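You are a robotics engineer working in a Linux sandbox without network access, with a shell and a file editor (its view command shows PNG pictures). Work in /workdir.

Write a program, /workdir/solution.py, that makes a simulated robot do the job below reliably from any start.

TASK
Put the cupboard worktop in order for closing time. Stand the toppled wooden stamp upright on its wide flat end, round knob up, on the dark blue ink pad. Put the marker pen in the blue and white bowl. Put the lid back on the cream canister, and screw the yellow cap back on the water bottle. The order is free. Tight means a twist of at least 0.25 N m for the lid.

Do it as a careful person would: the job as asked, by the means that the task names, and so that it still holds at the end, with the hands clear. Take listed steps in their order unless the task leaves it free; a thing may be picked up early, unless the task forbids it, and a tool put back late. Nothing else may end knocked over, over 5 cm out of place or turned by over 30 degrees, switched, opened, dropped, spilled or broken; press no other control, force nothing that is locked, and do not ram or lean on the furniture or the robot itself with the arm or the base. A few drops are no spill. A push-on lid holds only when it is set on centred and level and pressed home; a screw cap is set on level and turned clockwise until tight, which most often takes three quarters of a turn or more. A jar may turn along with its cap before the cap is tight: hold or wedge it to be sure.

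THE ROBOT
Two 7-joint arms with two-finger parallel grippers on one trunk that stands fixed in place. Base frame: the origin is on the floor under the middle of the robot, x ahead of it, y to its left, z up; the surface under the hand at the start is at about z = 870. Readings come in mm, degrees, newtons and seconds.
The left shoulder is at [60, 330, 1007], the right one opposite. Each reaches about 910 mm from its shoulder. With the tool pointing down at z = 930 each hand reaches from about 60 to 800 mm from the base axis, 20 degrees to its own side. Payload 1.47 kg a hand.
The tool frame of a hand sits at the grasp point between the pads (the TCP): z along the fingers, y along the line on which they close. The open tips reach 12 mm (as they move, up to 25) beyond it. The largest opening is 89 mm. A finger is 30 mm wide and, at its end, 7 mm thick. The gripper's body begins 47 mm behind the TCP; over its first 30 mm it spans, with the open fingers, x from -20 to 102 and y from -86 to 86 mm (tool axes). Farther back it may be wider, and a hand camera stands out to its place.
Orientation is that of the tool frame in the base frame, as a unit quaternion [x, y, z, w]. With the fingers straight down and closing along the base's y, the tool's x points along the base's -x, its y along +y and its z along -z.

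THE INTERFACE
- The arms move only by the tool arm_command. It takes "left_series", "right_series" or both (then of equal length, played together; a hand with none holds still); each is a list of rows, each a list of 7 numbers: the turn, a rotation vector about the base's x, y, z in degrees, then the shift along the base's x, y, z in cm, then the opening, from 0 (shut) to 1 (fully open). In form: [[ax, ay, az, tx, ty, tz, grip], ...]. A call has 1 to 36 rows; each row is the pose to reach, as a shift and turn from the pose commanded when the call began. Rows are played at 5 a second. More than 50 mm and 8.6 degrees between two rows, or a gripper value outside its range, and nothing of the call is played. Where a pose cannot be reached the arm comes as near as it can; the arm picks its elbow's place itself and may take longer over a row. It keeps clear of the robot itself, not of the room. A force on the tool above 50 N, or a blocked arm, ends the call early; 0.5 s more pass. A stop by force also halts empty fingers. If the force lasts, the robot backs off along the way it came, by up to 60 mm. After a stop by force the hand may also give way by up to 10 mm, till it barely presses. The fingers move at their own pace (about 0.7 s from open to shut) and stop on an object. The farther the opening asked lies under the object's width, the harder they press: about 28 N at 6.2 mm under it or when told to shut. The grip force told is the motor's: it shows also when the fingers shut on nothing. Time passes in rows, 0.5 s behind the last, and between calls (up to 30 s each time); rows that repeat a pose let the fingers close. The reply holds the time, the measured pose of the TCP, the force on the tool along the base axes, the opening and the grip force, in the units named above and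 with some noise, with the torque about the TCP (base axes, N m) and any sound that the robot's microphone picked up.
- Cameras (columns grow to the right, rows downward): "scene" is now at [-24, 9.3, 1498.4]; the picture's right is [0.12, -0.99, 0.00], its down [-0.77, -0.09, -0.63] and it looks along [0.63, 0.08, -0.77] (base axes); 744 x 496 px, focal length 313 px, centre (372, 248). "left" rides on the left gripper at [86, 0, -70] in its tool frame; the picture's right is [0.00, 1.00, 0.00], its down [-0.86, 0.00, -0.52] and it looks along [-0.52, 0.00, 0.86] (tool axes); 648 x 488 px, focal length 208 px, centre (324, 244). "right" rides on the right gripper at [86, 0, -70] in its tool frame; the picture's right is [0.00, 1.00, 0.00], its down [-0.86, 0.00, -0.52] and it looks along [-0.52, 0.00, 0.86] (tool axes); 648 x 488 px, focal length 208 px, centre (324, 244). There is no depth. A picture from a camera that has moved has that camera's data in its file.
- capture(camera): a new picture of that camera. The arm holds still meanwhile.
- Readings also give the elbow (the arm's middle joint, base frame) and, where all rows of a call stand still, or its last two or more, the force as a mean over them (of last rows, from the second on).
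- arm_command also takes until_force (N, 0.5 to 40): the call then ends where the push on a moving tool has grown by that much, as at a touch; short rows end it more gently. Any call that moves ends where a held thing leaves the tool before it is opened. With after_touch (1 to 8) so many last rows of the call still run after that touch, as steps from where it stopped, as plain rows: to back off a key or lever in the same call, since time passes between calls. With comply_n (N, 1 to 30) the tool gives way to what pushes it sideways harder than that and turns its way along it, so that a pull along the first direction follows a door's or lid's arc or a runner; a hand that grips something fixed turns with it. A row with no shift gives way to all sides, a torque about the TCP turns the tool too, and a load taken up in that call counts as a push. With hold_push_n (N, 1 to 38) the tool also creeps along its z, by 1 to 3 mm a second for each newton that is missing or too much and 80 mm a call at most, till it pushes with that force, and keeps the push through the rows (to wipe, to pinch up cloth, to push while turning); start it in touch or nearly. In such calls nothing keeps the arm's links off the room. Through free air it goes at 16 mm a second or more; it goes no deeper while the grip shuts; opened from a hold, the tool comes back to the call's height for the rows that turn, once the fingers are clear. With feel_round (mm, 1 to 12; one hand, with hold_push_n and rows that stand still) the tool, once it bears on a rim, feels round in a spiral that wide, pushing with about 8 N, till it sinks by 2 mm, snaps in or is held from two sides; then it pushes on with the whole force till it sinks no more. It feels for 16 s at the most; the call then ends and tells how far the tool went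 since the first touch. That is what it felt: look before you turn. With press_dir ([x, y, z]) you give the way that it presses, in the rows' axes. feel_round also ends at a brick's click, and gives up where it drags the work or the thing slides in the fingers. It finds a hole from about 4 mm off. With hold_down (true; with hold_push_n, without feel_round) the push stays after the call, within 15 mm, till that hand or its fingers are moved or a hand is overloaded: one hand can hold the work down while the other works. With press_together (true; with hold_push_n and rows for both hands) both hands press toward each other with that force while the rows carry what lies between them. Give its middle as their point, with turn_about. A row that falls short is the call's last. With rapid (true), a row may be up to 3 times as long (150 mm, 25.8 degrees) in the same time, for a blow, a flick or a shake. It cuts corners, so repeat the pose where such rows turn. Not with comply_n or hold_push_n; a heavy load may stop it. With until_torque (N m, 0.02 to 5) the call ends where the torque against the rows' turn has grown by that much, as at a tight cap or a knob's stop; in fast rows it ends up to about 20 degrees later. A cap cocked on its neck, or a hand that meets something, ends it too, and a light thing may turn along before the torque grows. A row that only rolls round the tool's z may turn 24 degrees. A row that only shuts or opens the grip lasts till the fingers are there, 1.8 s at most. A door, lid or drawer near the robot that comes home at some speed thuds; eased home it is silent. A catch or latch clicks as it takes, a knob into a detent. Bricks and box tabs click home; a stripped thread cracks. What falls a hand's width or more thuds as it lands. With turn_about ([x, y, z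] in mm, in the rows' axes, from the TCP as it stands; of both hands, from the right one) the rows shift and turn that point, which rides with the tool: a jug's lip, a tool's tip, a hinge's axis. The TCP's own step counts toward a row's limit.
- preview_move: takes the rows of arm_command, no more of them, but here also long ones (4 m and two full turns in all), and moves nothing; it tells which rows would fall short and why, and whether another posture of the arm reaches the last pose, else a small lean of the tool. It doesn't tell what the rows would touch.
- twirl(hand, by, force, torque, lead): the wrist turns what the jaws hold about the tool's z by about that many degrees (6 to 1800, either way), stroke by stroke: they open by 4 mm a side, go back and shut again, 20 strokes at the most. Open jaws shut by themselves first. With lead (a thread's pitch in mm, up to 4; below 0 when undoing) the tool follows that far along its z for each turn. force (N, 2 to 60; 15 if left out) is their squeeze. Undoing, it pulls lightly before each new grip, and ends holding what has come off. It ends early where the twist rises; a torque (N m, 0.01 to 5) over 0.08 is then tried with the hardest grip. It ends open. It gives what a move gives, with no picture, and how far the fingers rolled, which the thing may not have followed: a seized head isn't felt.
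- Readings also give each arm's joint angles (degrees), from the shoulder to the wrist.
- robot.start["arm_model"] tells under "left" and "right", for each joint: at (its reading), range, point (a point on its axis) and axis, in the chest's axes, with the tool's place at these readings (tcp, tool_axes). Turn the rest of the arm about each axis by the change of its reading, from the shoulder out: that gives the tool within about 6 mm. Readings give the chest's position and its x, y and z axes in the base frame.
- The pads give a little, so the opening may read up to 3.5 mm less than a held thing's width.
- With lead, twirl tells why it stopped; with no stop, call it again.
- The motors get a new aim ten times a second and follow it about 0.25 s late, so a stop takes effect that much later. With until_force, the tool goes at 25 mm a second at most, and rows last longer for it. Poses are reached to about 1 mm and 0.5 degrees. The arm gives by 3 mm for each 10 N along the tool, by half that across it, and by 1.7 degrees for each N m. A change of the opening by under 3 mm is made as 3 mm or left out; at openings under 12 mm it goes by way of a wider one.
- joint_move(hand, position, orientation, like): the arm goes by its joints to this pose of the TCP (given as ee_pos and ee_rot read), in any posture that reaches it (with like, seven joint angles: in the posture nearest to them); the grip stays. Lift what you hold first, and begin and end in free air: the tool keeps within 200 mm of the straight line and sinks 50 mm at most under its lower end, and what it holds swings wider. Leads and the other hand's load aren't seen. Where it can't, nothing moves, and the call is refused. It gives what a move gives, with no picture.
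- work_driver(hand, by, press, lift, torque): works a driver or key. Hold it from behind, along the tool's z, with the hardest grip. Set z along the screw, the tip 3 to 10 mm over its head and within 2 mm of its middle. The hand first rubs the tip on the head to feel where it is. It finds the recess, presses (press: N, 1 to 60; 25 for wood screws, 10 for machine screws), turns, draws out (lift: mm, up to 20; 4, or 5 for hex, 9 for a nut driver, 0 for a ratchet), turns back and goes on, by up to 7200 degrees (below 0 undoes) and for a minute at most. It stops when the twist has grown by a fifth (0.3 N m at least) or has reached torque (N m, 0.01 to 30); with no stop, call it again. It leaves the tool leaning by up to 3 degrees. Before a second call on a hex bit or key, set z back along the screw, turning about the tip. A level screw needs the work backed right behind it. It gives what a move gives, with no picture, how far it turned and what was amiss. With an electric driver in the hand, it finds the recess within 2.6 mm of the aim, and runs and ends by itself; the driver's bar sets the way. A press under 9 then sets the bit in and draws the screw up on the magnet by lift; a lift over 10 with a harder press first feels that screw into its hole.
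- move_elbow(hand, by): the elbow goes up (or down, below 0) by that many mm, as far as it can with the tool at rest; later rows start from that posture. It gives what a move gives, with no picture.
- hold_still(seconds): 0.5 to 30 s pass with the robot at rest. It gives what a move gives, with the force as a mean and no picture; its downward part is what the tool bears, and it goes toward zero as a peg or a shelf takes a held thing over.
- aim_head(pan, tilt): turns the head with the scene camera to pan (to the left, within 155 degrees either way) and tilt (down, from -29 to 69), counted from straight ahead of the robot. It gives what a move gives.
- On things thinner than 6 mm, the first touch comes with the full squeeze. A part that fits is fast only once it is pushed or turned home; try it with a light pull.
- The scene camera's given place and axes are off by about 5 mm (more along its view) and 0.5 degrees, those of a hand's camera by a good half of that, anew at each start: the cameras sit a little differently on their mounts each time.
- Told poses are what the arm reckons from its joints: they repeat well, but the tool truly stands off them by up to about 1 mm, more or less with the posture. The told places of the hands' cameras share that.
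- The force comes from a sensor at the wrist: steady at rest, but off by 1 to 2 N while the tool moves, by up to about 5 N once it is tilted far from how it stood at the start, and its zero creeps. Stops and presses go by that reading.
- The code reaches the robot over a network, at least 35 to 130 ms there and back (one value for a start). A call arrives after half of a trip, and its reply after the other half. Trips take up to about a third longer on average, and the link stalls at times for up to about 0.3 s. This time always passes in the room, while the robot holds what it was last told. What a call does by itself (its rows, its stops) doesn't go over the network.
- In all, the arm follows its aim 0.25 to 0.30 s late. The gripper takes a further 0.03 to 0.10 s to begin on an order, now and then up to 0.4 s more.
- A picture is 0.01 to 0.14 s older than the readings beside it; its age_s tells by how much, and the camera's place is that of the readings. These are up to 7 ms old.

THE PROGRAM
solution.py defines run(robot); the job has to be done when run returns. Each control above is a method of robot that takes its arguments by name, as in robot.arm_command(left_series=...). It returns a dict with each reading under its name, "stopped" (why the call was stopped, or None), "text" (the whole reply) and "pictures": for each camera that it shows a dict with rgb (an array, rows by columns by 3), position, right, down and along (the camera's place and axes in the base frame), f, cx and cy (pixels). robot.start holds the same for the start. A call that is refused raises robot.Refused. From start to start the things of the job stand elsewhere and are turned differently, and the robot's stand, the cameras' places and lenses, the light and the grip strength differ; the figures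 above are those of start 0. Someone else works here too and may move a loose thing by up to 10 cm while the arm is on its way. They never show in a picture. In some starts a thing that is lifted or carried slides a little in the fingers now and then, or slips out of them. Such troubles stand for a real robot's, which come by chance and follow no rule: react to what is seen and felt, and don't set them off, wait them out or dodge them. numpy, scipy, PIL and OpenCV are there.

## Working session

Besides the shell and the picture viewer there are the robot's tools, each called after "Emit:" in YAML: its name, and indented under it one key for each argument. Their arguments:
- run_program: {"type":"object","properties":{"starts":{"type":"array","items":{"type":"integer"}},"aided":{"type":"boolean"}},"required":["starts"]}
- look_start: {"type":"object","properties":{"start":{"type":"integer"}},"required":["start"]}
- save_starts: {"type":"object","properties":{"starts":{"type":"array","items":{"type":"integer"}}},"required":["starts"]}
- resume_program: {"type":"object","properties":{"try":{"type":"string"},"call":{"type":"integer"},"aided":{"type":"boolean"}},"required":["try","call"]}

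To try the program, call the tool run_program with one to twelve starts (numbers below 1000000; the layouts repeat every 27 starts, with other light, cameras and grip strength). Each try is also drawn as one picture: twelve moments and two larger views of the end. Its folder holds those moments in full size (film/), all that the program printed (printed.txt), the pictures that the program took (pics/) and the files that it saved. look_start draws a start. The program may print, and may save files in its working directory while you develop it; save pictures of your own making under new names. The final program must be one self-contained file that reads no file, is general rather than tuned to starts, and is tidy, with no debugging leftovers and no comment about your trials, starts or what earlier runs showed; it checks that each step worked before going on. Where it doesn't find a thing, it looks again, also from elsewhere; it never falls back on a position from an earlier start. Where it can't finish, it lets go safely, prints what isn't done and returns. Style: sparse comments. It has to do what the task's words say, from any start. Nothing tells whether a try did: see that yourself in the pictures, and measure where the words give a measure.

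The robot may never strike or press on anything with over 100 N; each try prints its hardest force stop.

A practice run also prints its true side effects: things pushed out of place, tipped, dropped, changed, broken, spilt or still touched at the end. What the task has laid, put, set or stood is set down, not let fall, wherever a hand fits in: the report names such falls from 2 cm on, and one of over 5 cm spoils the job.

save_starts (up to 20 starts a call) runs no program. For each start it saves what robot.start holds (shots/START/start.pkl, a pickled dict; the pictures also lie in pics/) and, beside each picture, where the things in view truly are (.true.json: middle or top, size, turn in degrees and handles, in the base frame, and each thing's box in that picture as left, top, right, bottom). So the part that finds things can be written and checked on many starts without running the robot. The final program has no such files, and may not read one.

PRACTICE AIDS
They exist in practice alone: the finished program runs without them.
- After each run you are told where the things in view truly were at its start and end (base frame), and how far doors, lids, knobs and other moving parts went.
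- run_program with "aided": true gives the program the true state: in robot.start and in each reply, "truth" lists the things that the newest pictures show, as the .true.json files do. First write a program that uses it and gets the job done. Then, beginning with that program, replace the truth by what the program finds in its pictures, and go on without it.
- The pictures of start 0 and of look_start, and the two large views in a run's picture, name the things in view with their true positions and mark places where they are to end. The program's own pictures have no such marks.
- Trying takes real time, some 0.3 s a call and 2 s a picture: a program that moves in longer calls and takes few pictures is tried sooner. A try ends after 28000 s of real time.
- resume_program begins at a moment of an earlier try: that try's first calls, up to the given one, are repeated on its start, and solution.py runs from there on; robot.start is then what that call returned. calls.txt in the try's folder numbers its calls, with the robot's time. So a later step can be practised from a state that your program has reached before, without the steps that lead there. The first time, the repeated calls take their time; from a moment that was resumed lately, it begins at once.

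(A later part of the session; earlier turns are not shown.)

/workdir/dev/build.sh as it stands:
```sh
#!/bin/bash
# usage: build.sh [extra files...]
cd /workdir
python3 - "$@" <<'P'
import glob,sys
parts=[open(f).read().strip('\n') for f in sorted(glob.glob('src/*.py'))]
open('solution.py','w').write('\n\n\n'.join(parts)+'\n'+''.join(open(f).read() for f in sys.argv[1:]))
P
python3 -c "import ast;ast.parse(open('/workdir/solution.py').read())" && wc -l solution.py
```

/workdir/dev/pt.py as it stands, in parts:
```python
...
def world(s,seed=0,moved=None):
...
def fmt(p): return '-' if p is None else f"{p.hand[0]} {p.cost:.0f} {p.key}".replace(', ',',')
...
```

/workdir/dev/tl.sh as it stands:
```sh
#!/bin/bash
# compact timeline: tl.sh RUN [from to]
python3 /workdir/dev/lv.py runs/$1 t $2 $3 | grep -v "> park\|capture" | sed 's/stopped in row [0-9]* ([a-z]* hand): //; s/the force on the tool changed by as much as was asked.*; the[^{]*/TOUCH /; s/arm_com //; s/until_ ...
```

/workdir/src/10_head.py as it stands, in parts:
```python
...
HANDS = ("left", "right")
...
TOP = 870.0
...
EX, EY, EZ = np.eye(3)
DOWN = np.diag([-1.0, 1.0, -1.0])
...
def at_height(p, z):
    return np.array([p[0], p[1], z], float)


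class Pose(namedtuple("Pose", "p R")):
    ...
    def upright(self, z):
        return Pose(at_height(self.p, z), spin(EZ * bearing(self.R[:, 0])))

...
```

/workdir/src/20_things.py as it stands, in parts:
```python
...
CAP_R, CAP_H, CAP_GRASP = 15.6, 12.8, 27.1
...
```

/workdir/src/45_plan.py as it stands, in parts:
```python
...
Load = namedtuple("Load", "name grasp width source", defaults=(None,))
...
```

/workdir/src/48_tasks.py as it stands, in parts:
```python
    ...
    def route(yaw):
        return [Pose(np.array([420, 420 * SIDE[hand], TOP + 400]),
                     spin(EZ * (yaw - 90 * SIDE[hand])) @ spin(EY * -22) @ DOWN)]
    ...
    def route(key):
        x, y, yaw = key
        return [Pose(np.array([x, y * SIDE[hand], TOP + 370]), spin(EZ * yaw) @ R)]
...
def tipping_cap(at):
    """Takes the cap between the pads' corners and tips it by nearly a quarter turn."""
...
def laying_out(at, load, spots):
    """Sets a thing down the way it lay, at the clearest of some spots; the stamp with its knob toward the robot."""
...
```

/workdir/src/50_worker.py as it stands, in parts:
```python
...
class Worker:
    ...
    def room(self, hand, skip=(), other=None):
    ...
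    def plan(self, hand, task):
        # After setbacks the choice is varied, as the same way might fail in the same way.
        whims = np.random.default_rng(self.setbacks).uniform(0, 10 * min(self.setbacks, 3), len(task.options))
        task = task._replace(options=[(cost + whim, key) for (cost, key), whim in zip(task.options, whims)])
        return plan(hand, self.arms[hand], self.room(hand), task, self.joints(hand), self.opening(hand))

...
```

Emit:
resume_program:
  try: "027_start110"
  call: 58
  aided: true

```text
start 110: the program ran to its end; ended at 458 s after 160 calls; force stops 0; side effects: none; picture: runs/031_start110/film.png
truly, at the start (base frame, mm): rubber stamp middle [321.0, 235.0, 886.0], turned 80.0 degrees; ink pad middle [282.0, 162.0, 876.0], turned -122.0 degrees; water bottle middle [375.0, -265.0, 976.0], turned -163.0 degrees; canister middle [268.0, -393.0, 937.0], turned -39.0 degrees; marker pen middle [321.0, -43.0, 879.0], turned -92.0 degrees; cereal bowl middle [690.0, -212.0, 904.0], turned -20.0 degrees; spray bottle trigger middle [587.0, 107.0, 1095.0], turned to -0.0 degrees (shut 0.0, open 20.0); lid middle [267.0, -100.0, 876.0], turned 90.0 degrees; spray bottle middle [587.0, 71.0, 1005.0], turned -90.0 degrees; roll of bin bags middle [444.0, 230.0, 896.0], turned 90.0 degrees; lid middle [487.0, -300.0, 892.0], turned 90.0 degrees; sev crumb middle [268.0, 269.0, 872.0], turned -178.0 degrees; sev crumb middle [295.0, 274.0, 872.0], turned 146.0 degrees
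truly, at the end (base frame, mm): rubber stamp middle [321.0, 235.0, 886.0], turned 80.0 degrees; ink pad middle [282.0, 162.0, 876.0], turned -122.0 degrees; water bottle middle [373.0, -268.0, 976.0], turned -163.0 degrees; canister middle [268.0, -393.0, 937.0], turned -39.0 degrees; marker pen middle [321.0, -43.0, 879.0], turned -92.0 degrees; cereal bowl middle [690.0, -212.0, 904.0], turned -20.0 degrees; lid middle [373.0, -268.0, 1080.0], turned -32.0 degrees; spray bottle trigger middle [587.0, 107.0, 1095.0], turned to -0.0 degrees (shut 0.0, open 20.0); lid middle [487.0, -300.0, 892.0], turned 90.0 degrees; microfibre cloth middle [399.0, 521.0, 873.0], its own corners [[573.0, 361.0, 873.0], [558.0, 684.0, 873.0], [235.0, 675.0, 874.0], [250.0, 352.0, 873.0]], 100% lying open; roll of bin bags middle [444.0, 230.0, 896.0], turned 90.0 degrees
truly, parts that move: spray bottle trigger turns from 0 (shut) to 20 (open) degrees: -0 at the start, -0 to -0 on the way, -0 at the end
Trouble: the cap is upside down.
{'cap'}
```

```bash
cd /workdir && dev/tl.sh 031_start110 20 160 2>&1 | grep -n "" | sed -n 1,150p | grep -A48 "turn_cap_over" | head -70
```

```text
57:   > turn_cap_over
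58:   > approach right cap
59: 78 t 296.1 [cpu 6] r [473.0 -91.3 1269.8] F[-1.0 2.0 1.0] op45.5   
60: 81 t 299.7 r [473.8 -91.1 967.3] F[-1.0 2.0 1.1] op45.5   
61:      located cap [481.  -97.3 876.6] err [0.  0.7 0.6]
62:   > close_on right cap 31.2
63: 83 t 301.3 r [471.7 -91.7 913.2] F[-1.0 2.0 1.1] op45.5   
64: 84 t 302.9 r [471.0 -91.8 898.7] F[-0.7 1.9 0.9] op45.5 uf=4  
65: 85 t 304.3 r [471.1 -91.8 898.9] F[-0.6 1.9 1.1] op31.6   
66: 86 t 305.4 r [471.4 -91.4 913.1] F[-0.7 1.9 0.9] op31.6   
67: 87 t 308.0 r [486.7 -100.9 916.1] F[-0.1 0.5 -0.3] op31.6   
68: 88 t 310.6 r [500.3 -107.8 900.5] F[1.6 -0.8 -0.8] op31.6   
69: 89 t 311.8 r [500.3 -107.8 900.6] F[1.7 -0.6 -0.8] op43.5   
70: 90 t 313.7 r [486.8 -101.0 915.7] F[0.0 0.7 0.1] op43.5   
71:   > close_on right cap 31.2
72: 91 t 315.7 r [471.6 -91.6 913.1] F[-1.0 1.7 1.1] op43.5   
73: 92 t 316.9 r [471.8 -91.4 908.0] F[-0.6 1.9 0.8] op43.5 uf=4  
74: 93 t 318.2 r [471.8 -91.4 908.1] F[-0.7 1.9 0.8] op31.3   
75: 94 t 319.2 r [471.7 -91.8 913.1] F[-0.4 1.9 0.3] op31.3   
76: 95 t 321.8 r [486.9 -100.5 915.5] F[0.2 0.1 0.0] op31.3   
77: 96 t 324.4 r [499.4 -108.3 901.4] F[1.6 -0.8 -0.9] op31.3   
78: 97 t 325.5 r [499.4 -108.3 901.3] F[1.5 -1.0 -0.8] op43.2   
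79: 98 t 327.5 r [486.7 -100.9 916.5] F[0.4 0.4 0.1] op43.2   
80:   > take_stock
81: 99 t 329.9 r [486.4 -99.9 1215.3] F[0.1 0.4 -0.2] op43.2   
82:100 t 332.6 joint_m r [420.1 -419.1 1270.2] F[-0.4 0.0 -0.1] op43.2   
83:101 t 334.5 r [420.1 -420.2 1270.0] F[-0.3 0.0 -0.5] op88.7   
84:105 t 339.8 l [435.1 175.5 1270.6] F[-0.3 -0.4 -0.1] op88.7   
85:106 t 341.0 l [435.0 175.6 1225.0] F[-0.3 -0.3 0.0] op88.7   
86:108 t 342.3 l [435.4 176.1 1270.3] F[-0.3 -0.3 -0.2] op88.7   
87:109 t 346.9 l [420.4 419.7 1270.4] F[0.0 -0.3 -0.2] op88.7   
88:110 t 349.2 r [414.4 -138.3 1270.6] F[-0.1 0.0 -0.4] op88.7   
89:111 t 350.6 r [449.7 -120.2 1224.8] F[0.1 -0.1 0.1] op88.7   
90:113 t 351.9 r [414.2 -138.9 1269.9] F[0.5 0.1 -0.5] op88.7   
91:114 t 354.1 r [419.7 -420.5 1269.8] F[-0.3 0.0 0.0] op88.7   
92:   > choose_capping
93:   > approach left bottle
94:115 t 365.7 [cpu 7] joint_m l [372.7 -258.0 1215.2] F[0.0 -0.5 0.0] op88.7   
95:116 t 366.4 l [372.8 -257.9 1215.2] F[0.1 -0.5 0.1] op88.7   
96:119 t 368.4 l [372.3 -257.2 1108.2] F[0.0 -0.4 0.4] op88.7   
97:      located bottle [ 372.  -268.7  976.5] err [-0.  -0.7  0.5]
98:121 t 369.5 l [371.5 -259.1 1108.0] F[0.1 -0.5 -0.2] op88.7   
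99:122 t 373.3 l [371.7 -268.6 1037.0] F[0.0 -0.3 -0.1] op88.7 uf=4  
100:   > confirm left bottle 6
101:      located bottle [ 372.1 -269.   976.5] err [ 0.1 -1.   0.5]
102:   > close_on left bottle 60.0
103:124 t 376.9 l [372.3 -269.1 982.3] F[0.4 -0.3 0.0] op88.7 uf=4  
104:125 t 378.8 l [372.1 -269.0 982.6] F[-0.1 -0.4 2.3] op59.2   
105:   > take cap
```

View /workdir/runs/031_start110/film.png

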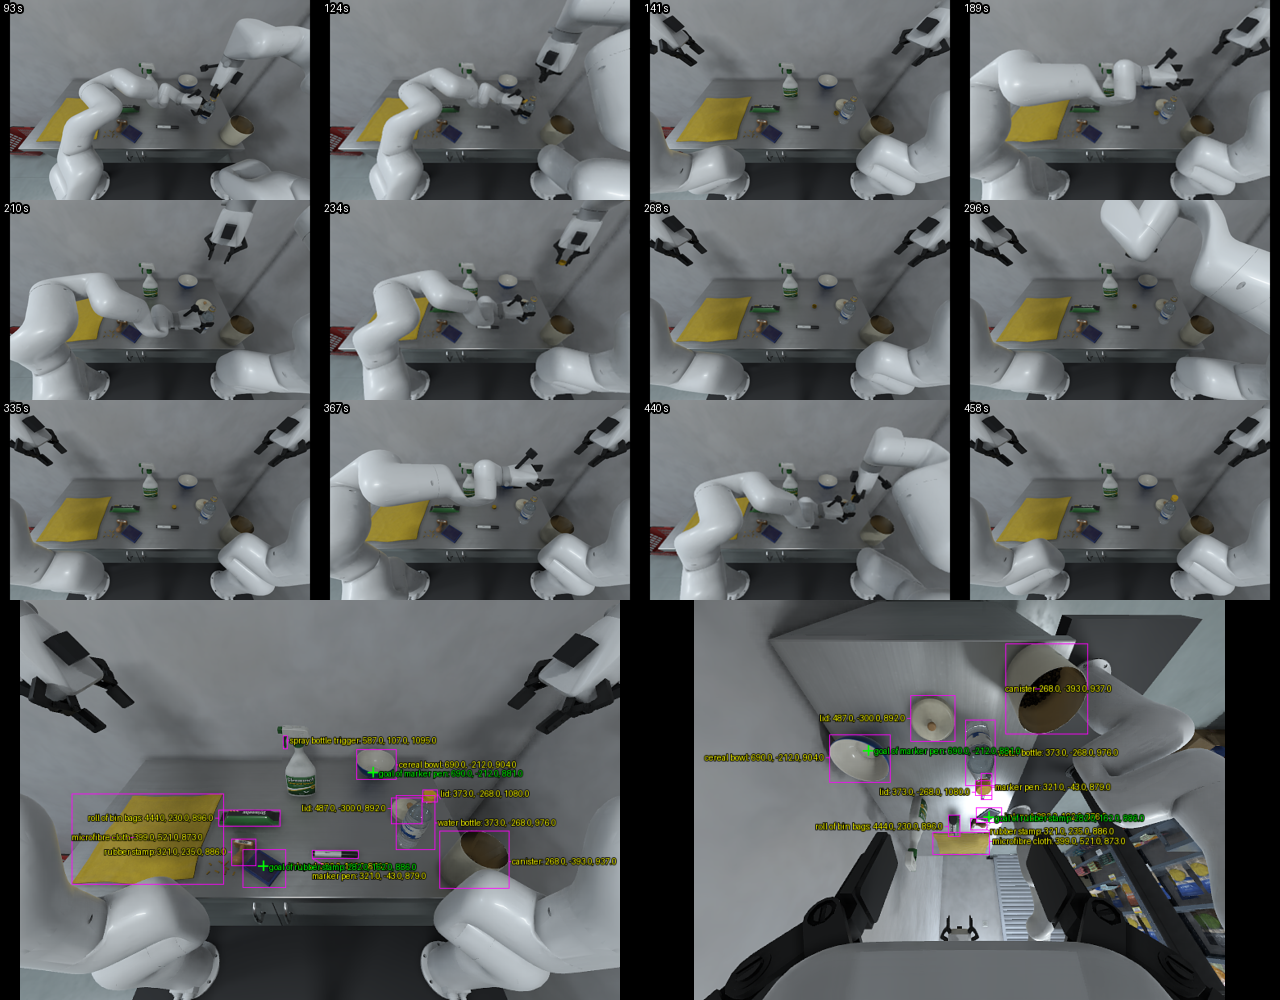

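```bash
cd /workdir && dev/build.sh && cat > dev/flip.py <<'E'
from pt import *
for s in [int(a) for a in sys.argv[1:]]:
    w=world(s); t0=time.time()
    spots=np.mean(list(combinations_with_replacement([at_height(p.p,TOP) for p in w.at.values()],2)),1)
    out=[]
    for h in HANDS:
        load=Load('cap',Pose(EZ*CAP_GRASP,DOWN),31.2,w.at['cap']); task=laying_out(w.at,load,spots)
        p=plan(h,w.arms[h],w.room(h,['cap']),task)
        if not p: out.append('no spot'); continue
        at=dict(w.at); w.at['cap']=(task.route(p.key)[1]@load.grasp).upright(TOP)
        out.append(str(w.at['cap'].p[:2].astype(int))+' '+' / '.join(fmt(w.plan(g,tipping_cap(w.at))) for g in HANDS)); w.at=at
    print(s,' | '.join(out),'%.0fs'%(time.time()-t0),flush=True)
E
export OMP_NUM_THREADS=1 OPENBLAS_NUM_THREADS=1; (python3 dev/flip.py $(seq 0 13) > /tmp/a.txt 2>&1 & python3 dev/flip.py $(seq 14 26) > /tmp/b.txt 2>&1; wait); cat /tmp/a.txt /tmp/b.txt; dev/build.sh dev/log.py
```

```text
1815 solution.py
0 [538 -64] - / - | [538 -64] - / - 1s
1 [478  41] l 26 (105,52) / r 26 (150,52) | [478  41] l 26 (105,52) / r 26 (150,52) 2s
2 [480 -96] l 45 (90,64) / r 25 (120,52) | [480 -96] l 45 (90,64) / r 25 (120,52) 2s
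3 [ 388 -181] l 27 (30,52) / r 23 (120,52) | [ 388 -181] l 27 (30,52) / r 23 (120,52) 2s
4 [449  13] l 66 (180,52) / r 28 (150,52) | [449  13] l 66 (180,52) / r 28 (150,52) 2s
5 [393 -21] l 30 (75,52) / r 26 (135,52) | [393 -21] l 30 (75,52) / r 26 (135,52) 2s
6 [ 470 -206] - / r 24 (105,52) | [ 470 -206] - / r 24 (105,52) 1s
7 [550   4] - / r 36 (165,58) | [550   4] - / r 36 (165,58) 1s
8 [520  86] l 48 (90,52) / - | [520  86] l 48 (90,52) / - 1s
9 [419  47] l 27 (105,52) / r 26 (120,52) | [379  10] l 26 (225,52) / r 26 (135,52) 2s
10 [ 318 -168] l 28 (0,52) / r 36 (345,52) | [ 318 -168] l 28 (0,52) / r 36 (345,52) 1s
11 [372  13] l 28 (45,52) / r 27 (105,52) | [372  13] l 28 (45,52) / r 27 (105,52) 2s
12 [578  28] l 27 (255,52) / r 32 (135,58) | [578  28] l 27 (255,52) / r 32 (135,58) 2s
13 [431 -43] l 26 (240,52) / r 26 (120,52) | [431 -43] l 26 (240,52) / r 26 (120,52) 2s
14 [330  40] - / - | [330  40] - / - 1s
15 [501   1] l 25 (225,52) / r 26 (330,52) | [501   1] l 25 (225,52) / r 26 (330,52) 2s
16 [350  22] l 29 (195,52) / r 29 (180,52) | [350  22] l 29 (195,52) / r 29 (180,52) 2s
17 [ 350 -130] l 29 (165,52) / r 27 (135,52) | [ 350 -130] l 29 (165,52) / r 27 (135,52) 2s
18 [350   0] l 33 (90,52) / r 29 (105,52) | [350   0] l 33 (90,52) / r 29 (105,52) 2s
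19 [341 -63] l 27 (15,52) / r 26 (135,52) | [341 -63] l 27 (15,52) / r 26 (135,52) 2s
20 [337   2] l 40 (90,58) / r 28 (120,52) | [337   2] l 40 (90,58) / r 28 (120,52) 2s
21 [502  48] l 36 (255,52) / r 41 (270,64) | [502  48] l 36 (255,52) / r 41 (270,64) 2s
22 [339  79] l 27 (225,52) / r 28 (300,52) | [339  79] l 27 (225,52) / r 28 (300,52) 2s
23 [406  63] l 25 (225,52) / r 41 (135,58) | [406  63] l 25 (225,52) / r 41 (135,58) 2s
24 [486 -50] l 35 (90,52) / r 25 (135,52) | [486 -50] l 35 (90,52) / r 25 (135,52) 2s
25 [498 -10] l 63 (180,64) / r 26 (135,52) | [498 -10] l 63 (180,64) / r 26 (135,52) 2s
26 [514 -17] l 34 (75,58) / - | [491 -28] l 42 (225,58) / r 54 (225,58) 1s
1859 solution.py
```

Emit:
run_program:
  starts: [53,40,41,42,43,44,45,46,47,48,49,50]
  aided: true

```text
start 53: the program ran to its end; ended at 335 s after 166 calls; force stops 0; side effects: none; picture: runs/032_start53/film.png
truly, at the start (base frame, mm): rubber stamp middle [420.0, 216.0, 897.0], turned 97.0 degrees; ink pad middle [413.0, 198.0, 876.0], turned -83.0 degrees; water bottle middle [388.0, 33.0, 976.0], turned -159.0 degrees; canister middle [426.0, -243.0, 937.0], turned -84.0 degrees; marker pen middle [450.0, -144.0, 879.0], turned -180.0 degrees; cereal bowl middle [657.0, -95.0, 904.0], turned 77.0 degrees; spray bottle trigger middle [670.0, 153.0, 1095.0], turned to -0.0 degrees (shut 0.0, open 20.0); roll of bin bags middle [494.0, 230.0, 896.0], turned 90.0 degrees; lid middle [350.0, -54.0, 876.0], turned 90.0 degrees; sev crumb middle [344.0, 270.0, 872.0], turned 149.0 degrees; spray bottle middle [670.0, 117.0, 1005.0], turned -90.0 degrees
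truly, at the end (base frame, mm): rubber stamp middle [414.0, 199.0, 922.0], turned -62.0 degrees; ink pad middle [413.0, 198.0, 876.0], turned -83.0 degrees; water bottle middle [388.0, 33.0, 976.0], turned -158.0 degrees; canister middle [427.0, -242.0, 937.0], turned -84.0 degrees; marker pen middle [647.0, -115.0, 919.0], turned 58.0 degrees; cereal bowl middle [657.0, -95.0, 904.0], turned 77.0 degrees; lid middle [427.0, -242.0, 1013.0], turned 93.0 degrees; spray bottle trigger middle [670.0, 153.0, 1095.0], turned to -0.0 degrees (shut 0.0, open 20.0); microfibre cloth middle [449.0, 521.0, 873.0], its own corners [[623.0, 361.0, 873.0], [608.0, 684.0, 873.0], [285.0, 675.0, 874.0], [300.0, 352.0, 873.0]], 100% lying open; roll of bin bags middle [494.0, 230.0, 896.0], turned 90.0 degrees; lid middle [388.0, 33.0, 1080.0], turned -162.0 degrees
truly, parts that move: spray bottle trigger turns from 0 (shut) to 20 (open) degrees: -0 at the start, -0 to -0 on the way, -0 at the end; right store cupboard door turns from 0 (shut) to 108 (open) degrees: 0 at the start, 0 to 0 on the way, 0 at the end

start 40: the program ran to its end; ended at 335 s after 172 calls; force stops 0; side effects: none; picture: runs/032_start40/film.png
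truly, at the start (base frame, mm): rubber stamp middle [419.0, 215.0, 886.0], turned 100.0 degrees; ink pad middle [410.0, 81.0, 876.0], turned 91.0 degrees; water bottle middle [578.0, -11.0, 976.0], turned -115.0 degrees; canister middle [447.0, -387.0, 937.0], turned 88.0 degrees; marker pen middle [452.0, -168.0, 879.0], turned 93.0 degrees; cereal bowl middle [726.0, -62.0, 904.0], turned 9.0 degrees; lid middle [400.0, -14.0, 876.0], turned 90.0 degrees; roll of bin bags middle [544.0, 230.0, 896.0], turned 90.0 degrees; spray bottle trigger middle [720.0, 192.0, 1095.0], turned to -0.0 degrees (shut 0.0, open 20.0)
truly, at the end (base frame, mm): rubber stamp middle [411.0, 81.0, 922.0], turned 1.0 degrees; ink pad middle [410.0, 81.0, 876.0], turned 91.0 degrees; water bottle middle [577.0, -11.0, 976.0], turned -112.0 degrees; canister middle [447.0, -387.0, 937.0], turned 88.0 degrees; marker pen middle [736.0, -43.0, 919.0], turned -119.0 degrees; cereal bowl middle [726.0, -62.0, 904.0], turned 9.0 degrees; lid middle [447.0, -387.0, 1013.0], turned 75.0 degrees; spray bottle trigger middle [720.0, 192.0, 1095.0], turned to -0.0 degrees (shut 0.0, open 20.0); microfibre cloth middle [499.0, 521.0, 873.0], its own corners [[673.0, 360.0, 873.0], [658.0, 684.0, 873.0], [335.0, 675.0, 874.0], [350.0, 352.0, 873.0]], 100% lying open; roll of bin bags middle [544.0, 230.0, 896.0], turned 90.0 degrees
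truly, parts that move: spray bottle trigger turns from 0 (shut) to 20 (open) degrees: -0 at the start, -0 to -0 on the way, -0 at the end; right store cupboard door turns from 0 (shut) to 108 (open) degrees: 0 at the start, 0 to 0 on the way, 0 at the end

start 41: the program ran to its end; ended at 317 s after 161 calls; force stops 0; side effects: none; picture: runs/032_start41/film.png
truly, at the start (base frame, mm): rubber stamp middle [369.0, 265.0, 886.0], turned 100.0 degrees; ink pad middle [362.0, 188.0, 876.0], turned -77.0 degrees; water bottle middle [443.0, 31.0, 976.0], turned -56.0 degrees; canister middle [299.0, -108.0, 937.0], turned 163.0 degrees; marker pen middle [538.0, 15.0, 879.0], turned -111.0 degrees; cereal bowl middle [697.0, 17.0, 904.0], turned -168.0 degrees; spray bottle trigger middle [670.0, 249.0, 1095.0], turned to -0.0 degrees (shut 0.0, open 20.0); lid middle [350.0, 43.0, 876.0], turned 90.0 degrees; roll of bin bags middle [494.0, 280.0, 896.0], turned 90.0 degrees; spray bottle middle [670.0, 213.0, 1005.0], turned -90.0 degrees
truly, at the end (base frame, mm): rubber stamp middle [363.0, 190.0, 922.0], turned -177.0 degrees; ink pad middle [362.0, 188.0, 876.0], turned -77.0 degrees; water bottle middle [443.0, 31.0, 976.0], turned -55.0 degrees; canister middle [299.0, -108.0, 937.0], turned 164.0 degrees; marker pen middle [700.0, 7.0, 925.0], turned 89.0 degrees; cereal bowl middle [697.0, 17.0, 904.0], turned -168.0 degrees; spray bottle trigger middle [670.0, 249.0, 1095.0], turned to -0.0 degrees (shut 0.0, open 20.0); roll of bin bags middle [494.0, 280.0, 896.0], turned 90.0 degrees; lid middle [299.0, -108.0, 1013.0], turned 105.0 degrees; microfibre cloth middle [449.0, 571.0, 873.0], its own corners [[623.0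, 410.0, 873.0], [608.0, 734.0, 873.0], [285.0, 725.0, 874.0], [300.0, 402.0, 873.0]], 100% lying open; lid middle [443.0, 31.0, 1080.0], turned -29.0 degrees; spray bottle middle [670.0, 213.0, 1005.0], turned -90.0 degrees
truly, parts that move: spray bottle trigger turns from 0 (shut) to 20 (open) degrees: -0 at the start, -0 to -0 on the way, -0 at the end; right store cupboard door turns from 0 (shut) to 108 (open) degrees: 0 at the start, 0 to 0 on the way, 0 at the end

start 42: the program ran to its end; ended at 679 s after 355 calls; force stops 0; side effects: stamp on the floor; stamp was dropped, not set down; picture: runs/032_start42/film.png
truly, at the start (base frame, mm): rubber stamp middle [369.0, 315.0, 886.0], turned 100.0 degrees; ink pad middle [312.0, -1.0, 876.0], turned 82.0 degrees; water bottle middle [422.0, 143.0, 976.0], turned 80.0 degrees; canister middle [441.0, -248.0, 937.0], turned -50.0 degrees; marker pen middle [299.0, -169.0, 879.0], turned 118.0 degrees; cereal bowl middle [747.0, -10.0, 904.0], turned 122.0 degrees; lid middle [383.0, 0.0, 876.0], turned 90.0 degrees; spray bottle trigger middle [703.0, 207.0, 1095.0], turned to -0.0 degrees (shut 0.0, open 20.0)
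truly, at the end (base frame, mm): ink pad middle [293.0, -48.0, 876.0], turned 82.0 degrees; water bottle middle [422.0, 143.0, 976.0], turned 82.0 degrees; canister middle [442.0, -247.0, 937.0], turned -49.0 degrees; marker pen middle [757.0, 11.0, 919.0], turned -119.0 degrees; cereal bowl middle [747.0, -10.0, 904.0], turned 122.0 degrees; lid middle [442.0, -247.0, 1013.0], turned 90.0 degrees; lid middle [422.0, 143.0, 1080.0], turned -65.0 degrees; roll of bin bags middle [494.0, 330.0, 896.0], turned 90.0 degrees; spray bottle trigger middle [703.0, 207.0, 1095.0], turned to -0.0 degrees (shut 0.0, open 20.0); microfibre cloth middle [449.0, 621.0, 873.0], its own corners [[623.0, 460.0, 873.0], [608.0, 784.0, 873.0], [285.0, 775.0, 874.0], [300.0, 452.0, 873.0]], 100% lying open
truly, parts that move: spray bottle trigger turns from 0 (shut) to 20 (open) degrees: -0 at the start, -0 to -0 on the way, -0 at the end; right store cupboard door turns from 0 (shut) to 108 (open) degrees: 0 at the start, 0 to 0 on the way, 0 at the end
Trouble: the pad is not where it was.
Trouble: the stamp slipped out of the fingers.
Trouble: the stamp is not where it was.
Trouble: the stamp is not where it was.
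Trouble: the stamp is not where it was.
The stamp is laid out in a clear place first.
Trouble: neither hand can bring the stamp to its place.
Not done: the stamp is not standing on the pad.

start 43: the program ran to its end; ended at 362 s after 186 calls; force stops 0; side effects: none; picture: runs/032_start43/film.png
truly, at the start (base frame, mm): rubber stamp middle [360.0, 277.0, 886.0], turned 102.0 degrees; ink pad middle [373.0, 204.0, 876.0], turned -46.0 degrees; water bottle middle [368.0, -99.0, 976.0], turned 132.0 degrees; canister middle [330.0, -330.0, 937.0], turned 33.0 degrees; marker pen middle [435.0, 40.0, 879.0], turned -94.0 degrees; cereal bowl middle [661.0, 14.0, 904.0], turned -46.0 degrees; spray bottle trigger middle [670.0, 228.0, 1095.0], turned to -0.0 degrees (shut 0.0, open 20.0); lid middle [350.0, 22.0, 876.0], turned 90.0 degrees; roll of bin bags middle [494.0, 280.0, 896.0], turned 90.0 degrees; spray bottle middle [670.0, 192.0, 1005.0], turned -90.0 degrees; sev crumb middle [343.0, 320.0, 872.0], turned 149.0 degrees; lid middle [570.0, -178.0, 892.0], turned 90.0 degrees
truly, at the end (base frame, mm): rubber stamp middle [373.0, 204.0, 922.0], turned -67.0 degrees; ink pad middle [372.0, 204.0, 876.0], turned -46.0 degrees; water bottle middle [368.0, -99.0, 976.0], turned 127.0 degrees; canister middle [330.0, -330.0, 937.0], turned 33.0 degrees; marker pen middle [671.0, 33.0, 919.0], turned -121.0 degrees; cereal bowl middle [661.0, 14.0, 904.0], turned -46.0 degrees; lid middle [330.0, -330.0, 1013.0], turned 75.0 degrees; spray bottle trigger middle [670.0, 228.0, 1095.0], turned to -0.0 degrees (shut 0.0, open 20.0); lid middle [368.0, -99.0, 1080.0], turned 149.0 degrees; roll of bin bags middle [494.0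, 280.0, 896.0], turned 90.0 degrees; microfibre cloth middle [449.0, 571.0, 873.0], its own corners [[623.0, 411.0, 873.0], [608.0, 734.0, 873.0], [285.0, 725.0, 874.0], [300.0, 402.0, 873.0]], 100% lying open
truly, parts that move: spray bottle trigger turns from 0 (shut) to 20 (open) degrees: -0 at the start, -0 to -0 on the way, -0 at the end; right store cupboard door turns from 0 (shut) to 108 (open) degrees: 0 at the start, 0 to 0 on the way, 0 at the end
Trouble: the stamp slipped out of the fingers.

start 44: the program ran to its end; ended at 402 s after 201 calls; force stops 0; side effects: none; picture: runs/032_start44/film.png
truly, at the start (base frame, mm): rubber stamp middle [369.0, 265.0, 886.0], turned 100.0 degrees; ink pad middle [550.0, 82.0, 876.0], turned -28.0 degrees; water bottle middle [411.0, 49.0, 976.0], turned 150.0 degrees; canister middle [388.0, -318.0, 937.0], turned -122.0 degrees; marker pen middle [531.0, -102.0, 879.0], turned 5.0 degrees; cereal bowl middle [732.0, -134.0, 904.0], turned -58.0 degrees; spray bottle trigger middle [670.0, 77.0, 1095.0], turned to -0.0 degrees (shut 0.0, open 20.0); roll of bin bags middle [494.0, 280.0, 896.0], turned 90.0 degrees; spray bottle middle [670.0, 41.0, 1005.0], turned -90.0 degrees; sev crumb middle [344.0, 320.0, 872.0], turned 149.0 degrees; sev crumb middle [320.0, 317.0, 872.0], turned 180.0 degrees; lid middle [350.0, -130.0, 876.0], turned 90.0 degrees; sev crumb middle [320.0, 343.0, 872.0], turned -114.0 degrees
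truly, at the end (base frame, mm): rubber stamp middle [549.0, 82.0, 922.0], turned -8.0 degrees; ink pad middle [550.0, 82.0, 876.0], turned -28.0 degrees; water bottle middle [412.0, 50.0, 976.0], turned 151.0 degrees; canister middle [387.0, -320.0, 937.0], turned -123.0 degrees; marker pen middle [743.0, -115.0, 919.0], turned 62.0 degrees; cereal bowl middle [732.0, -134.0, 904.0], turned -58.0 degrees; lid middle [387.0, -320.0, 1013.0], turned 90.0 degrees; roll of bin bags middle [494.0, 280.0, 896.0], turned 90.0 degrees; lid middle [412.0, 50.0, 1080.0], turned -131.0 degrees; microfibre cloth middle [449.0, 571.0, 873.0], its own corners [[623.0, 410.0, 873.0], [608.0, 734.0, 873.0], [285.0, 725.0, 874.0], [300.0, 402.0, 873.0]], 100% lying open
truly, parts that move: spray bottle trigger turns from 0 (shut) to 20 (open) degrees: -0 at the start, -0 to -0 on the way, -0 at the end; right store cupboard door turns from 0 (shut) to 108 (open) degrees: 0 at the start, 0 to 0 on the way, 0 at the end
Trouble: the left hand fell short of its goal.

start 45: the program ran to its end; ended at 324 s after 161 calls; force stops 0; side effects: none; picture: runs/032_start45/film.png
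truly, at the start (base frame, mm): rubber stamp middle [369.0, 265.0, 886.0], turned 100.0 degrees; ink pad middle [390.0, 148.0, 876.0], turned 100.0 degrees; water bottle middle [480.0, -26.0, 976.0], turned 159.0 degrees; canister middle [413.0, -316.0, 937.0], turned -159.0 degrees; marker pen middle [298.0, -117.0, 879.0], turned -52.0 degrees; cereal bowl middle [725.0, -70.0, 904.0], turned -4.0 degrees; lid middle [350.0, 0.0, 876.0], turned 90.0 degrees; spray bottle trigger middle [670.0, 207.0, 1095.0], turned to -0.0 degrees (shut 0.0, open 20.0)
truly, at the end (base frame, mm): rubber stamp middle [390.0, 149.0, 922.0], turned -20.0 degrees; ink pad middle [390.0, 148.0, 876.0], turned 100.0 degrees; water bottle middle [480.0, -26.0, 976.0], turned 158.0 degrees; canister middle [414.0, -316.0, 937.0], turned -159.0 degrees; marker pen middle [738.0, -52.0, 919.0], turned 60.0 degrees; cereal bowl middle [725.0, -70.0, 904.0], turned -4.0 degrees; lid middle [414.0, -316.0, 1014.0], turned 75.0 degrees; spray bottle trigger middle [670.0, 207.0, 1095.0], turned to -0.0 degrees (shut 0.0, open 20.0); roll of bin bags middle [494.0, 280.0, 896.0], turned 90.0 degrees; microfibre cloth middle [449.0, 571.0, 873.0], its own corners [[623.0, 411.0, 873.0], [608.0, 734.0, 873.0], [285.0, 725.0, 874.0], [300.0, 402.0, 873.0]], 100% lying open; lid middle [480.0, -26.0, 1080.0], turned -144.0 degrees
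truly, parts that move: spray bottle trigger turns from 0 (shut) to 20 (open) degrees: -0 at the start, -0 to -0 on the way, -0 at the end; right store cupboard door turns from 0 (shut) to 108 (open) degrees: 0 at the start, 0 to 0 on the way, 0 at the end

start 46: the program ran to its end; ended at 324 s after 165 calls; force stops 0; side effects: none; picture: runs/032_start46/film.png
truly, at the start (base frame, mm): rubber stamp middle [319.0, 265.0, 886.0], turned 100.0 degrees; ink pad middle [560.0, 180.0, 876.0], turned -60.0 degrees; water bottle middle [401.0, 120.0, 976.0], turned -96.0 degrees; canister middle [282.0, -247.0, 937.0], turned 117.0 degrees; marker pen middle [469.0, -231.0, 879.0], turned -168.0 degrees; cereal bowl middle [564.0, -39.0, 904.0], turned -65.0 degrees; lid middle [394.0, -50.0, 876.0], turned 90.0 degrees
truly, at the end (base frame, mm): rubber stamp middle [560.0, 181.0, 922.0], turned 160.0 degrees; ink pad middle [560.0, 180.0, 876.0], turned -60.0 degrees; water bottle middle [401.0, 120.0, 976.0], turned -96.0 degrees; canister middle [282.0, -246.0, 937.0], turned 117.0 degrees; marker pen middle [582.0, -25.0, 919.0], turned -151.0 degrees; cereal bowl middle [564.0, -39.0, 904.0], turned -65.0 degrees; lid middle [283.0, -246.0, 1014.0], turned 105.0 degrees; lid middle [401.0, 120.0, 1080.0], turned -159.0 degrees; roll of bin bags middle [444.0, 280.0, 896.0], turned 90.0 degrees; microfibre cloth middle [399.0, 571.0, 873.0], its own corners [[573.0, 410.0, 873.0], [558.0, 734.0, 873.0], [235.0, 725.0, 874.0], [250.0, 402.0, 873.0]], 100% lying open; spray bottle trigger middle [714.0, 157.0, 1095.0], turned to -0.0 degrees (shut 0.0, open 20.0)
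truly, parts that move: spray bottle trigger turns from 0 (shut) to 20 (open) degrees: -0 at the start, -0 to -0 on the way, -0 at the end; right store cupboard door turns from 0 (shut) to 108 (open) degrees: 0 at the start, 0 to 0 on the way, 0 at the end

start 47: the program ran to its end; ended at 327 s after 163 calls; force stops 0; side effects: none; picture: runs/032_start47/film.png
truly, at the start (base frame, mm): rubber stamp middle [419.0, 315.0, 886.0], turned 100.0 degrees; ink pad middle [352.0, 197.0, 876.0], turned -45.0 degrees; water bottle middle [461.0, 36.0, 976.0], turned 128.0 degrees; canister middle [413.0, -200.0, 937.0], turned -90.0 degrees; marker pen middle [323.0, -192.0, 879.0], turned 78.0 degrees; cereal bowl middle [804.0, -52.0, 904.0], turned 131.0 degrees; spray bottle trigger middle [673.0, 207.0, 1095.0], turned to -0.0 degrees (shut 0.0, open 20.0); lid middle [353.0, 0.0, 876.0], turned 90.0 degrees; spray bottle middle [673.0, 171.0, 1005.0], turned -90.0 degrees; roll of bin bags middle [544.0, 330.0, 896.0], turned 90.0 degrees
truly, at the end (base frame, mm): rubber stamp middle [351.0, 198.0, 922.0], turned -25.0 degrees; ink pad middle [352.0, 197.0, 876.0], turned -45.0 degrees; water bottle middle [460.0, 36.0, 976.0], turned 126.0 degrees; canister middle [413.0, -200.0, 937.0], turned -90.0 degrees; marker pen middle [815.0, -34.0, 919.0], turned 61.0 degrees; cereal bowl middle [804.0, -52.0, 904.0], turned 131.0 degrees; lid middle [413.0, -200.0, 1013.0], turned 90.0 degrees; spray bottle trigger middle [673.0, 207.0, 1095.0], turned to -0.0 degrees (shut 0.0, open 20.0); roll of bin bags middle [544.0, 330.0, 896.0], turned 90.0 degrees; lid middle [460.0, 36.0, 1080.0], turned -56.0 degrees
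truly, parts that move: spray bottle trigger turns from 0 (shut) to 20 (open) degrees: -0 at the start, -0 to -0 on the way, -0 at the end; right store cupboard door turns from 0 (shut) to 108 (open) degrees: 0 at the start, 0 to 0 on the way, 0 at the end

start 48: the program ran to its end; ended at 316 s after 160 calls; force stops 0; side effects: none; picture: runs/032_start48/film.png
truly, at the start (base frame, mm): rubber stamp middle [369.0, 315.0, 886.0], turned 100.0 degrees; ink pad middle [286.0, 231.0, 876.0], turned 106.0 degrees; water bottle middle [408.0, 165.0, 976.0], turned 63.0 degrees; canister middle [320.0, -251.0, 937.0], turned -176.0 degrees; marker pen middle [373.0, -75.0, 879.0], turned -97.0 degrees; cereal bowl middle [708.0, -59.0, 904.0], turned 139.0 degrees; spray bottle trigger middle [632.0, 207.0, 1095.0], turned to -0.0 degrees (shut 0.0, open 20.0); lid middle [312.0, 0.0, 876.0], turned 90.0 degrees; spray bottle middle [632.0, 171.0, 1005.0], turned -90.0 degrees; roll of bin bags middle [494.0, 330.0, 896.0], turned 90.0 degrees; sev crumb middle [344.0, 370.0, 872.0], turned 149.0 degrees
truly, at the end (base frame, mm): rubber stamp middle [287.0, 232.0, 922.0], turned -4.0 degrees; ink pad middle [286.0, 231.0, 876.0], turned 106.0 degrees; water bottle middle [408.0, 165.0, 976.0], turned 64.0 degrees; canister middle [321.0, -251.0, 937.0], turned -176.0 degrees; marker pen middle [721.0, -41.0, 919.0], turned 59.0 degrees; cereal bowl middle [708.0, -59.0, 904.0], turned 139.0 degrees; lid middle [408.0, 165.0, 1080.0], turned 80.0 degrees; lid middle [321.0, -251.0, 1013.0], turned 90.0 degrees; spray bottle trigger middle [632.0, 207.0, 1095.0], turned to -0.0 degrees (shut 0.0, open 20.0); roll of bin bags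 middle [494.0, 330.0, 896.0], turned 90.0 degrees; sev crumb middle [344.0, 370.0, 872.0], turned 149.0 degrees; microfibre cloth middle [449.0, 621.0, 873.0], its own corners [[623.0, 460.0, 873.0], [608.0, 784.0, 873.0], [285.0, 775.0, 874.0], [300.0, 452.0, 873.0]], 100% lying open; spray bottle middle [632.0, 171.0, 1005.0], turned -90.0 degrees
truly, parts that move: spray bottle trigger turns from 0 (shut) to 20 (open) degrees: -0 at the start, -0 to -0 on the way, -0 at the end; right store cupboard door turns from 0 (shut) to 108 (open) degrees: 0 at the start, 0 to 0 on the way, 0 at the end

start 49: the program ran to its end; ended at 310 s after 159 calls; force stops 0; side effects: none; picture: runs/032_start49/film.png
truly, at the start (base frame, mm): rubber stamp middle [421.0, 328.0, 886.0], turned 81.0 degrees; ink pad middle [322.0, 280.0, 876.0], turned 176.0 degrees; water bottle middle [495.0, 67.0, 976.0], turned -85.0 degrees; canister middle [435.0, -260.0, 937.0], turned 80.0 degrees; marker pen middle [356.0, -121.0, 879.0], turned -21.0 degrees; cereal bowl middle [716.0, -56.0, 904.0], turned -43.0 degrees; spray bottle trigger middle [670.0, 166.0, 1095.0], turned to -0.0 degrees (shut 0.0, open 20.0); lid middle [350.0, -41.0, 876.0], turned 90.0 degrees; spray bottle middle [670.0, 130.0, 1005.0], turned -90.0 degrees; roll of bin bags middle [494.0, 330.0, 896.0], turned 90.0 degrees; sev crumb middle [343.0, 370.0, 872.0], turned 149.0 degrees; sev crumb middle [319.0, 368.0, 872.0], turned 180.0 degrees; lid middle [570.0, -241.0, 892.0], turned 90.0 degrees; sev crumb middle [320.0, 393.0, 872.0], turned -114.0 degrees
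truly, at the end (base frame, mm): rubber stamp middle [323.0, 280.0, 922.0], turned -4.0 degrees; ink pad middle [322.0, 280.0, 876.0], turned 176.0 degrees; water bottle middle [495.0, 68.0, 976.0], turned -86.0 degrees; canister middle [435.0, -260.0, 937.0], turned 80.0 degrees; marker pen middle [727.0, -41.0, 921.0], turned 58.0 degrees; cereal bowl middle [716.0, -56.0, 904.0], turned -43.0 degrees; lid middle [435.0, -260.0, 1013.0], turned 91.0 degrees; roll of bin bags middle [494.0, 330.0, 896.0], turned 90.0 degrees; spray bottle trigger middle [670.0, 166.0, 1095.0], turned to -0.0 degrees (shut 0.0, open 20.0); lid middle [495.0, 68.0, 1080.0], turned 168.0 degrees; sev crumb middle [320.0, 393.0, 872.0], turned -114.0 degrees; microfibre cloth middle [449.0, 621.0, 873.0], its own corners [[623.0, 461.0, 873.0], [608.0, 784.0, 873.0], [285.0, 775.0, 874.0], [300.0, 452.0, 873.0]], 100% lying open
truly, parts that move: spray bottle trigger turns from 0 (shut) to 20 (open) degrees: -0 at the start, -0 to -0 on the way, -0 at the end; right store cupboard door turns from 0 (shut) to 108 (open) degrees: 0 at the start, 0 to 0 on the way, 0 at the end

start 50: the program ran to its end; ended at 358 s after 183 calls; force stops 0; side effects: none; picture: runs/032_start50/film.png
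truly, at the start (base frame, mm): rubber stamp middle [367.0, 316.0, 886.0], turned 96.0 degrees; ink pad middle [371.0, 247.0, 876.0], turned 163.0 degrees; water bottle middle [555.0, 4.0, 976.0], turned -162.0 degrees; canister middle [441.0, -121.0, 937.0], turned -18.0 degrees; marker pen middle [345.0, -189.0, 879.0], turned 95.0 degrees; cereal bowl middle [722.0, -5.0, 904.0], turned 157.0 degrees; lid middle [394.0, 0.0, 876.0], turned 90.0 degrees; spray bottle trigger middle [714.0, 207.0, 1095.0], turned to -0.0 degrees (shut 0.0, open 20.0); roll of bin bags middle [494.0, 330.0, 896.0], turned 90.0 degrees; spray bottle middle [714.0, 171.0, 1005.0], turned -90.0 degrees
truly, at the end (base frame, mm): rubber stamp middle [372.0, 246.0, 922.0], turned -167.0 degrees; ink pad middle [372.0, 247.0, 876.0], turned 163.0 degrees; water bottle middle [555.0, 5.0, 976.0], turned -164.0 degrees; canister middle [442.0, -120.0, 937.0], turned -18.0 degrees; marker pen middle [726.0, 19.0, 919.0], turned -103.0 degrees; cereal bowl middle [722.0, -5.0, 904.0], turned 157.0 degrees; roll of bin bags middle [494.0, 330.0, 896.0], turned 90.0 degrees; lid middle [442.0, -120.0, 1013.0], turned 105.0 degrees; spray bottle trigger middle [714.0, 207.0, 1095.0], turned to -0.0 degrees (shut 0.0, open 20.0); sev crumb middle [348.0, 392.0, 872.0], turned -117.0 degrees; sev crumb middle [343.0, 370.0, 872.0], turned 149.0 degrees; sev crumb middle [320.0, 393.0, 872.0], turned -114.0 degrees; sev crumb middle [316.0, 417.0, 872.0], turned 147.0 degrees; microfibre cloth middle [449.0, 621.0, 873.0], its own corners [[623.0, 461.0, 873.0], [608.0, 784.0, 873.0], [285.0, 775.0, 874.0], [300.0, 452.0, 873.0]], 100% lying open
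truly, parts that move: spray bottle trigger turns from 0 (shut) to 20 (open) degrees: -0 at the start, -0 to -0 on the way, -0 at the end; right store cupboard door turns from 0 (shut) to 108 (open) degrees: 0 at the start, 0 to 0 on the way, 0 at the end
Trouble: the fingers did not get round the pen.
```

```bash
cd /workdir && dev/tl.sh 032_start42 105 190
```

```text
105 t 238.1 r [732.1 -9.0 1061.2] F[0.3 0.1 0.1] op16.8   
108 t 239.9 r [758.9 3.6 1001.2] F[0.5 0.1 -0.1] op16.8   
      load [-4.1  0.1 18.3] [   0.2 -178.4   -0.8] pen [761.9   8.3 983.3] err [1.9 0.3 2.3] lean 31.5 30
      located bowl [747.  -10.3 904. ] err [ 0.  -0.3  0. ]
110 t 241.0 r [756.3 6.8 1004.3] F[0.5 0.1 0.1] op16.4   
111 t 246.0 r [756.8 6.4 942.4] F[0.3 0.0 -0.1] op16.4 uf=3  
   > confirm right bowl 14
      located bowl [747.3 -10.1 904. ] err [ 0.3 -0.1  0. ]
113 t 247.3 r [756.8 6.2 942.1] F[0.2 0.0 0.1] op33.6   
114 t 249.3 r [745.8 -12.2 997.0] F[0.5 0.1 0.2] op33.6   
116 t 253.7 r [709.7 -29.2 1076.7] F[0.4 0.1 0.1] op33.6 uf=12  
117 t 255.1 r [709.8 -29.3 1076.8] F[0.4 0.2 0.2] op88.4   
119 t 257.4 r [573.1 -91.6 1269.8] F[0.4 0.0 -0.1] op88.4   
120 t 262.1 r [420.1 -420.0 1269.2] F[0.4 0.3 -0.1] op88.4   
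   > stand_stamp
   > take stamp
   > approach right stamp
124 t 276.5 [cpu 10] joint_m r [305.9 180.4 1214.6] F[0.5 0.2 0.0] op88.4   
125 t 277.5 r [305.9 180.4 1214.5] F[0.5 0.2 -0.2] op77.6   
128 t 281.2 r [371.7 315.3 963.5] F[0.6 0.2 0.0] op77.6   
      located stamp [369.6 315.2 886. ] err [0.6 0.2 0. ]
   > close_on right stamp 62
130 t 282.2 r [369.3 315.0 963.6] F[0.4 0.2 0.1] op77.6   
131 t 286.4 r [385.7 317.5 897.6] F[0.6 0.0 0.1] op77.6 uf=4  
132 t 287.8 r [385.6 317.5 897.8] F[0.5 -0.1 0.0] op62.0   
133 t 289.4 r [385.8 317.0 932.7] F[0.7 0.2 -0.4] op62.0   
      load [-18.6   0.4  17.2] [-79.6  79.7 -61.9] stamp [369.1 314.7 920.6] err [0.1 0.7 0.6] lean 89.8 89
   > approach right pad
135 t 292.4 r [336.8 218.4 1155.8] F[0.5 0.1 -0.1] op62.0   
136 t 295.6 r [327.2 -2.3 1155.3] F[0.5 0.5 -0.9] op62.0   
139 t 298.4 r [325.9 -3.0 944.4] F[0.9 0.4 -0.7] op62.0   
      load [-19.3   0.3  17.4] [-80.5  80.8 -61.2] stamp [315.   -1.3 960.4] err [ 1.  -0.3  2.4] lean 1.5 1
      TROUBLE locate the pad is not where it was
      located pad [314.7  -0.2 876.5] err [21.7 47.8  0.5]
      TROUBLE approach the pad is not where it was
      TROUBLE stand_stamp the pad is not where it was
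   > recover
141 t 300.9 r [326.4 -2.4 985.2] F[1.0 0.5 -1.0] op62.0 uf=12  
142 t 304.0 r [327.0 -1.9 1240.7] F[0.9 0.5 -0.8] op62.0   
143 t 306.4 r [374.0 -238.7 1241.2] F[0.9 0.6 -0.6] op0.0  the held thing left the tool; the commanded pose is now th {'heard': 'thud'}
      TROUBLE park the stamp slipped out of the fingers
      TROUBLE recover the stamp slipped out of the fingers
   > recover
144 t 310.9 joint_m r [420.0 -419.9 1270.2] F[0.8 0.3 -0.2] op0.0   {'heard': 'thud thud thud'}
145 t 312.3 r [420.0 -419.8 1270.2] F[0.6 0.2 0.0] op88.8   
   > take_stock
149 t 317.7 l [440.0 183.9 1269.1] F[0.0 0.3 -0.1] op88.8   
150 t 318.9 l [449.3 180.9 1224.4] F[0.1 0.2 -0.1] op88.8   
152 t 320.2 l [438.7 184.8 1269.7] F[0.1 0.0 0.1] op88.8   
153 t 325.2 l [419.7 420.6 1269.7] F[-0.2 -0.3 0.7] op88.8   
154 t 327.7 r [414.5 -138.5 1269.7] F[0.5 0.5 -0.3] op88.8   
155 t 329.2 r [449.7 -119.6 1224.5] F[0.5 0.1 -0.1] op88.8   
157 t 330.6 r [414.4 -138.7 1269.7] F[0.7 0.0 -0.5] op88.8   
158 t 333.0 r [419.6 -420.6 1270.0] F[0.8 0.3 -0.2] op88.8   
159 t 341.6 [cpu 4] l [486.6 216.2 1268.4] F[0.1 0.4 0.2] op88.8   
160 t 343.1 l [544.6 200.6 1224.4] F[-0.2 0.0 0.1] op88.8   
162 t 344.4 l [534.2 203.3 1224.7] F[0.2 0.2 0.0] op88.8   
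163 t 346.3 l [329.1 139.8 1224.2] F[0.4 0.0 0.2] op88.8   
165 t 347.7 l [328.6 140.4 1269.6] F[0.1 0.4 -0.3] op88.8   
166 t 352.6 l [419.6 420.6 1269.2] F[0.0 -0.3 0.6] op88.8   
167 t 355.0 r [473.6 -166.3 1269.5] F[-0.7 -0.3 -0.4] op88.8   
168 t 356.3 r [529.8 -144.1 1224.5] F[0.6 0.1 -0.1] op88.8   
170 t 357.6 r [520.3 -148.1 1225.2] F[0.6 0.4 0.0] op88.8   
171 t 359.4 r [329.1 -79.7 1224.8] F[0.6 0.3 -0.3] op88.8   
173 t 360.7 r [329.0 -80.1 1269.9] F[0.6 0.3 0.0] op88.8   
174 t 363.4 r [420.0 -420.2 1269.6] F[0.6 0.3 -0.1] op88.8   
   > stand_stamp
   > take stamp
   > approach right stamp
175 t 373.3 [cpu 6] r [440.7 -414.8 1269.0] F[0.9 0.3 0.0] op48.8   
178 t 377.2 r [440.1 -414.8 951.9] F[0.9 0.2 -0.1] op48.8   
      TROUBLE locate the stamp is not where it was
      located stamp [ 490.9 -364.6  891.6] err [180.9 327.4 875.6]
      TROUBLE approach the stamp is not where it was
      TROUBLE take the stamp is not where it was
      TROUBLE stand_stamp the stamp is not where it was
   > recover
180 t 379.8 r [440.0 -414.7 1270.8] F[0.9 0.2 -0.2] op48.8   
181 t 384.2 r [419.9 -420.4 1269.8] F[1.0 0.3 -0.4] op88.8   
   > take_stock
185 t 386.9 l [419.3 147.2 1269.0] F[0.1 0.3 0.1] op88.8   
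186 t 388.3 l [464.5 124.6 1224.1] F[0.3 0.2 0.2] op88.8   
188 t 389.7 l [418.6 147.1 1269.7] F[0.2 0.3 0.1] op88.8   
189 t 392.1 l [419.5 420.8 1269.2] F[-0.5 -0.6 0.9] op88.8   
190 t 394.6 r [420.4 -146.3 1269.8] F[0.7 0.3 -0.3] op88.8   
```

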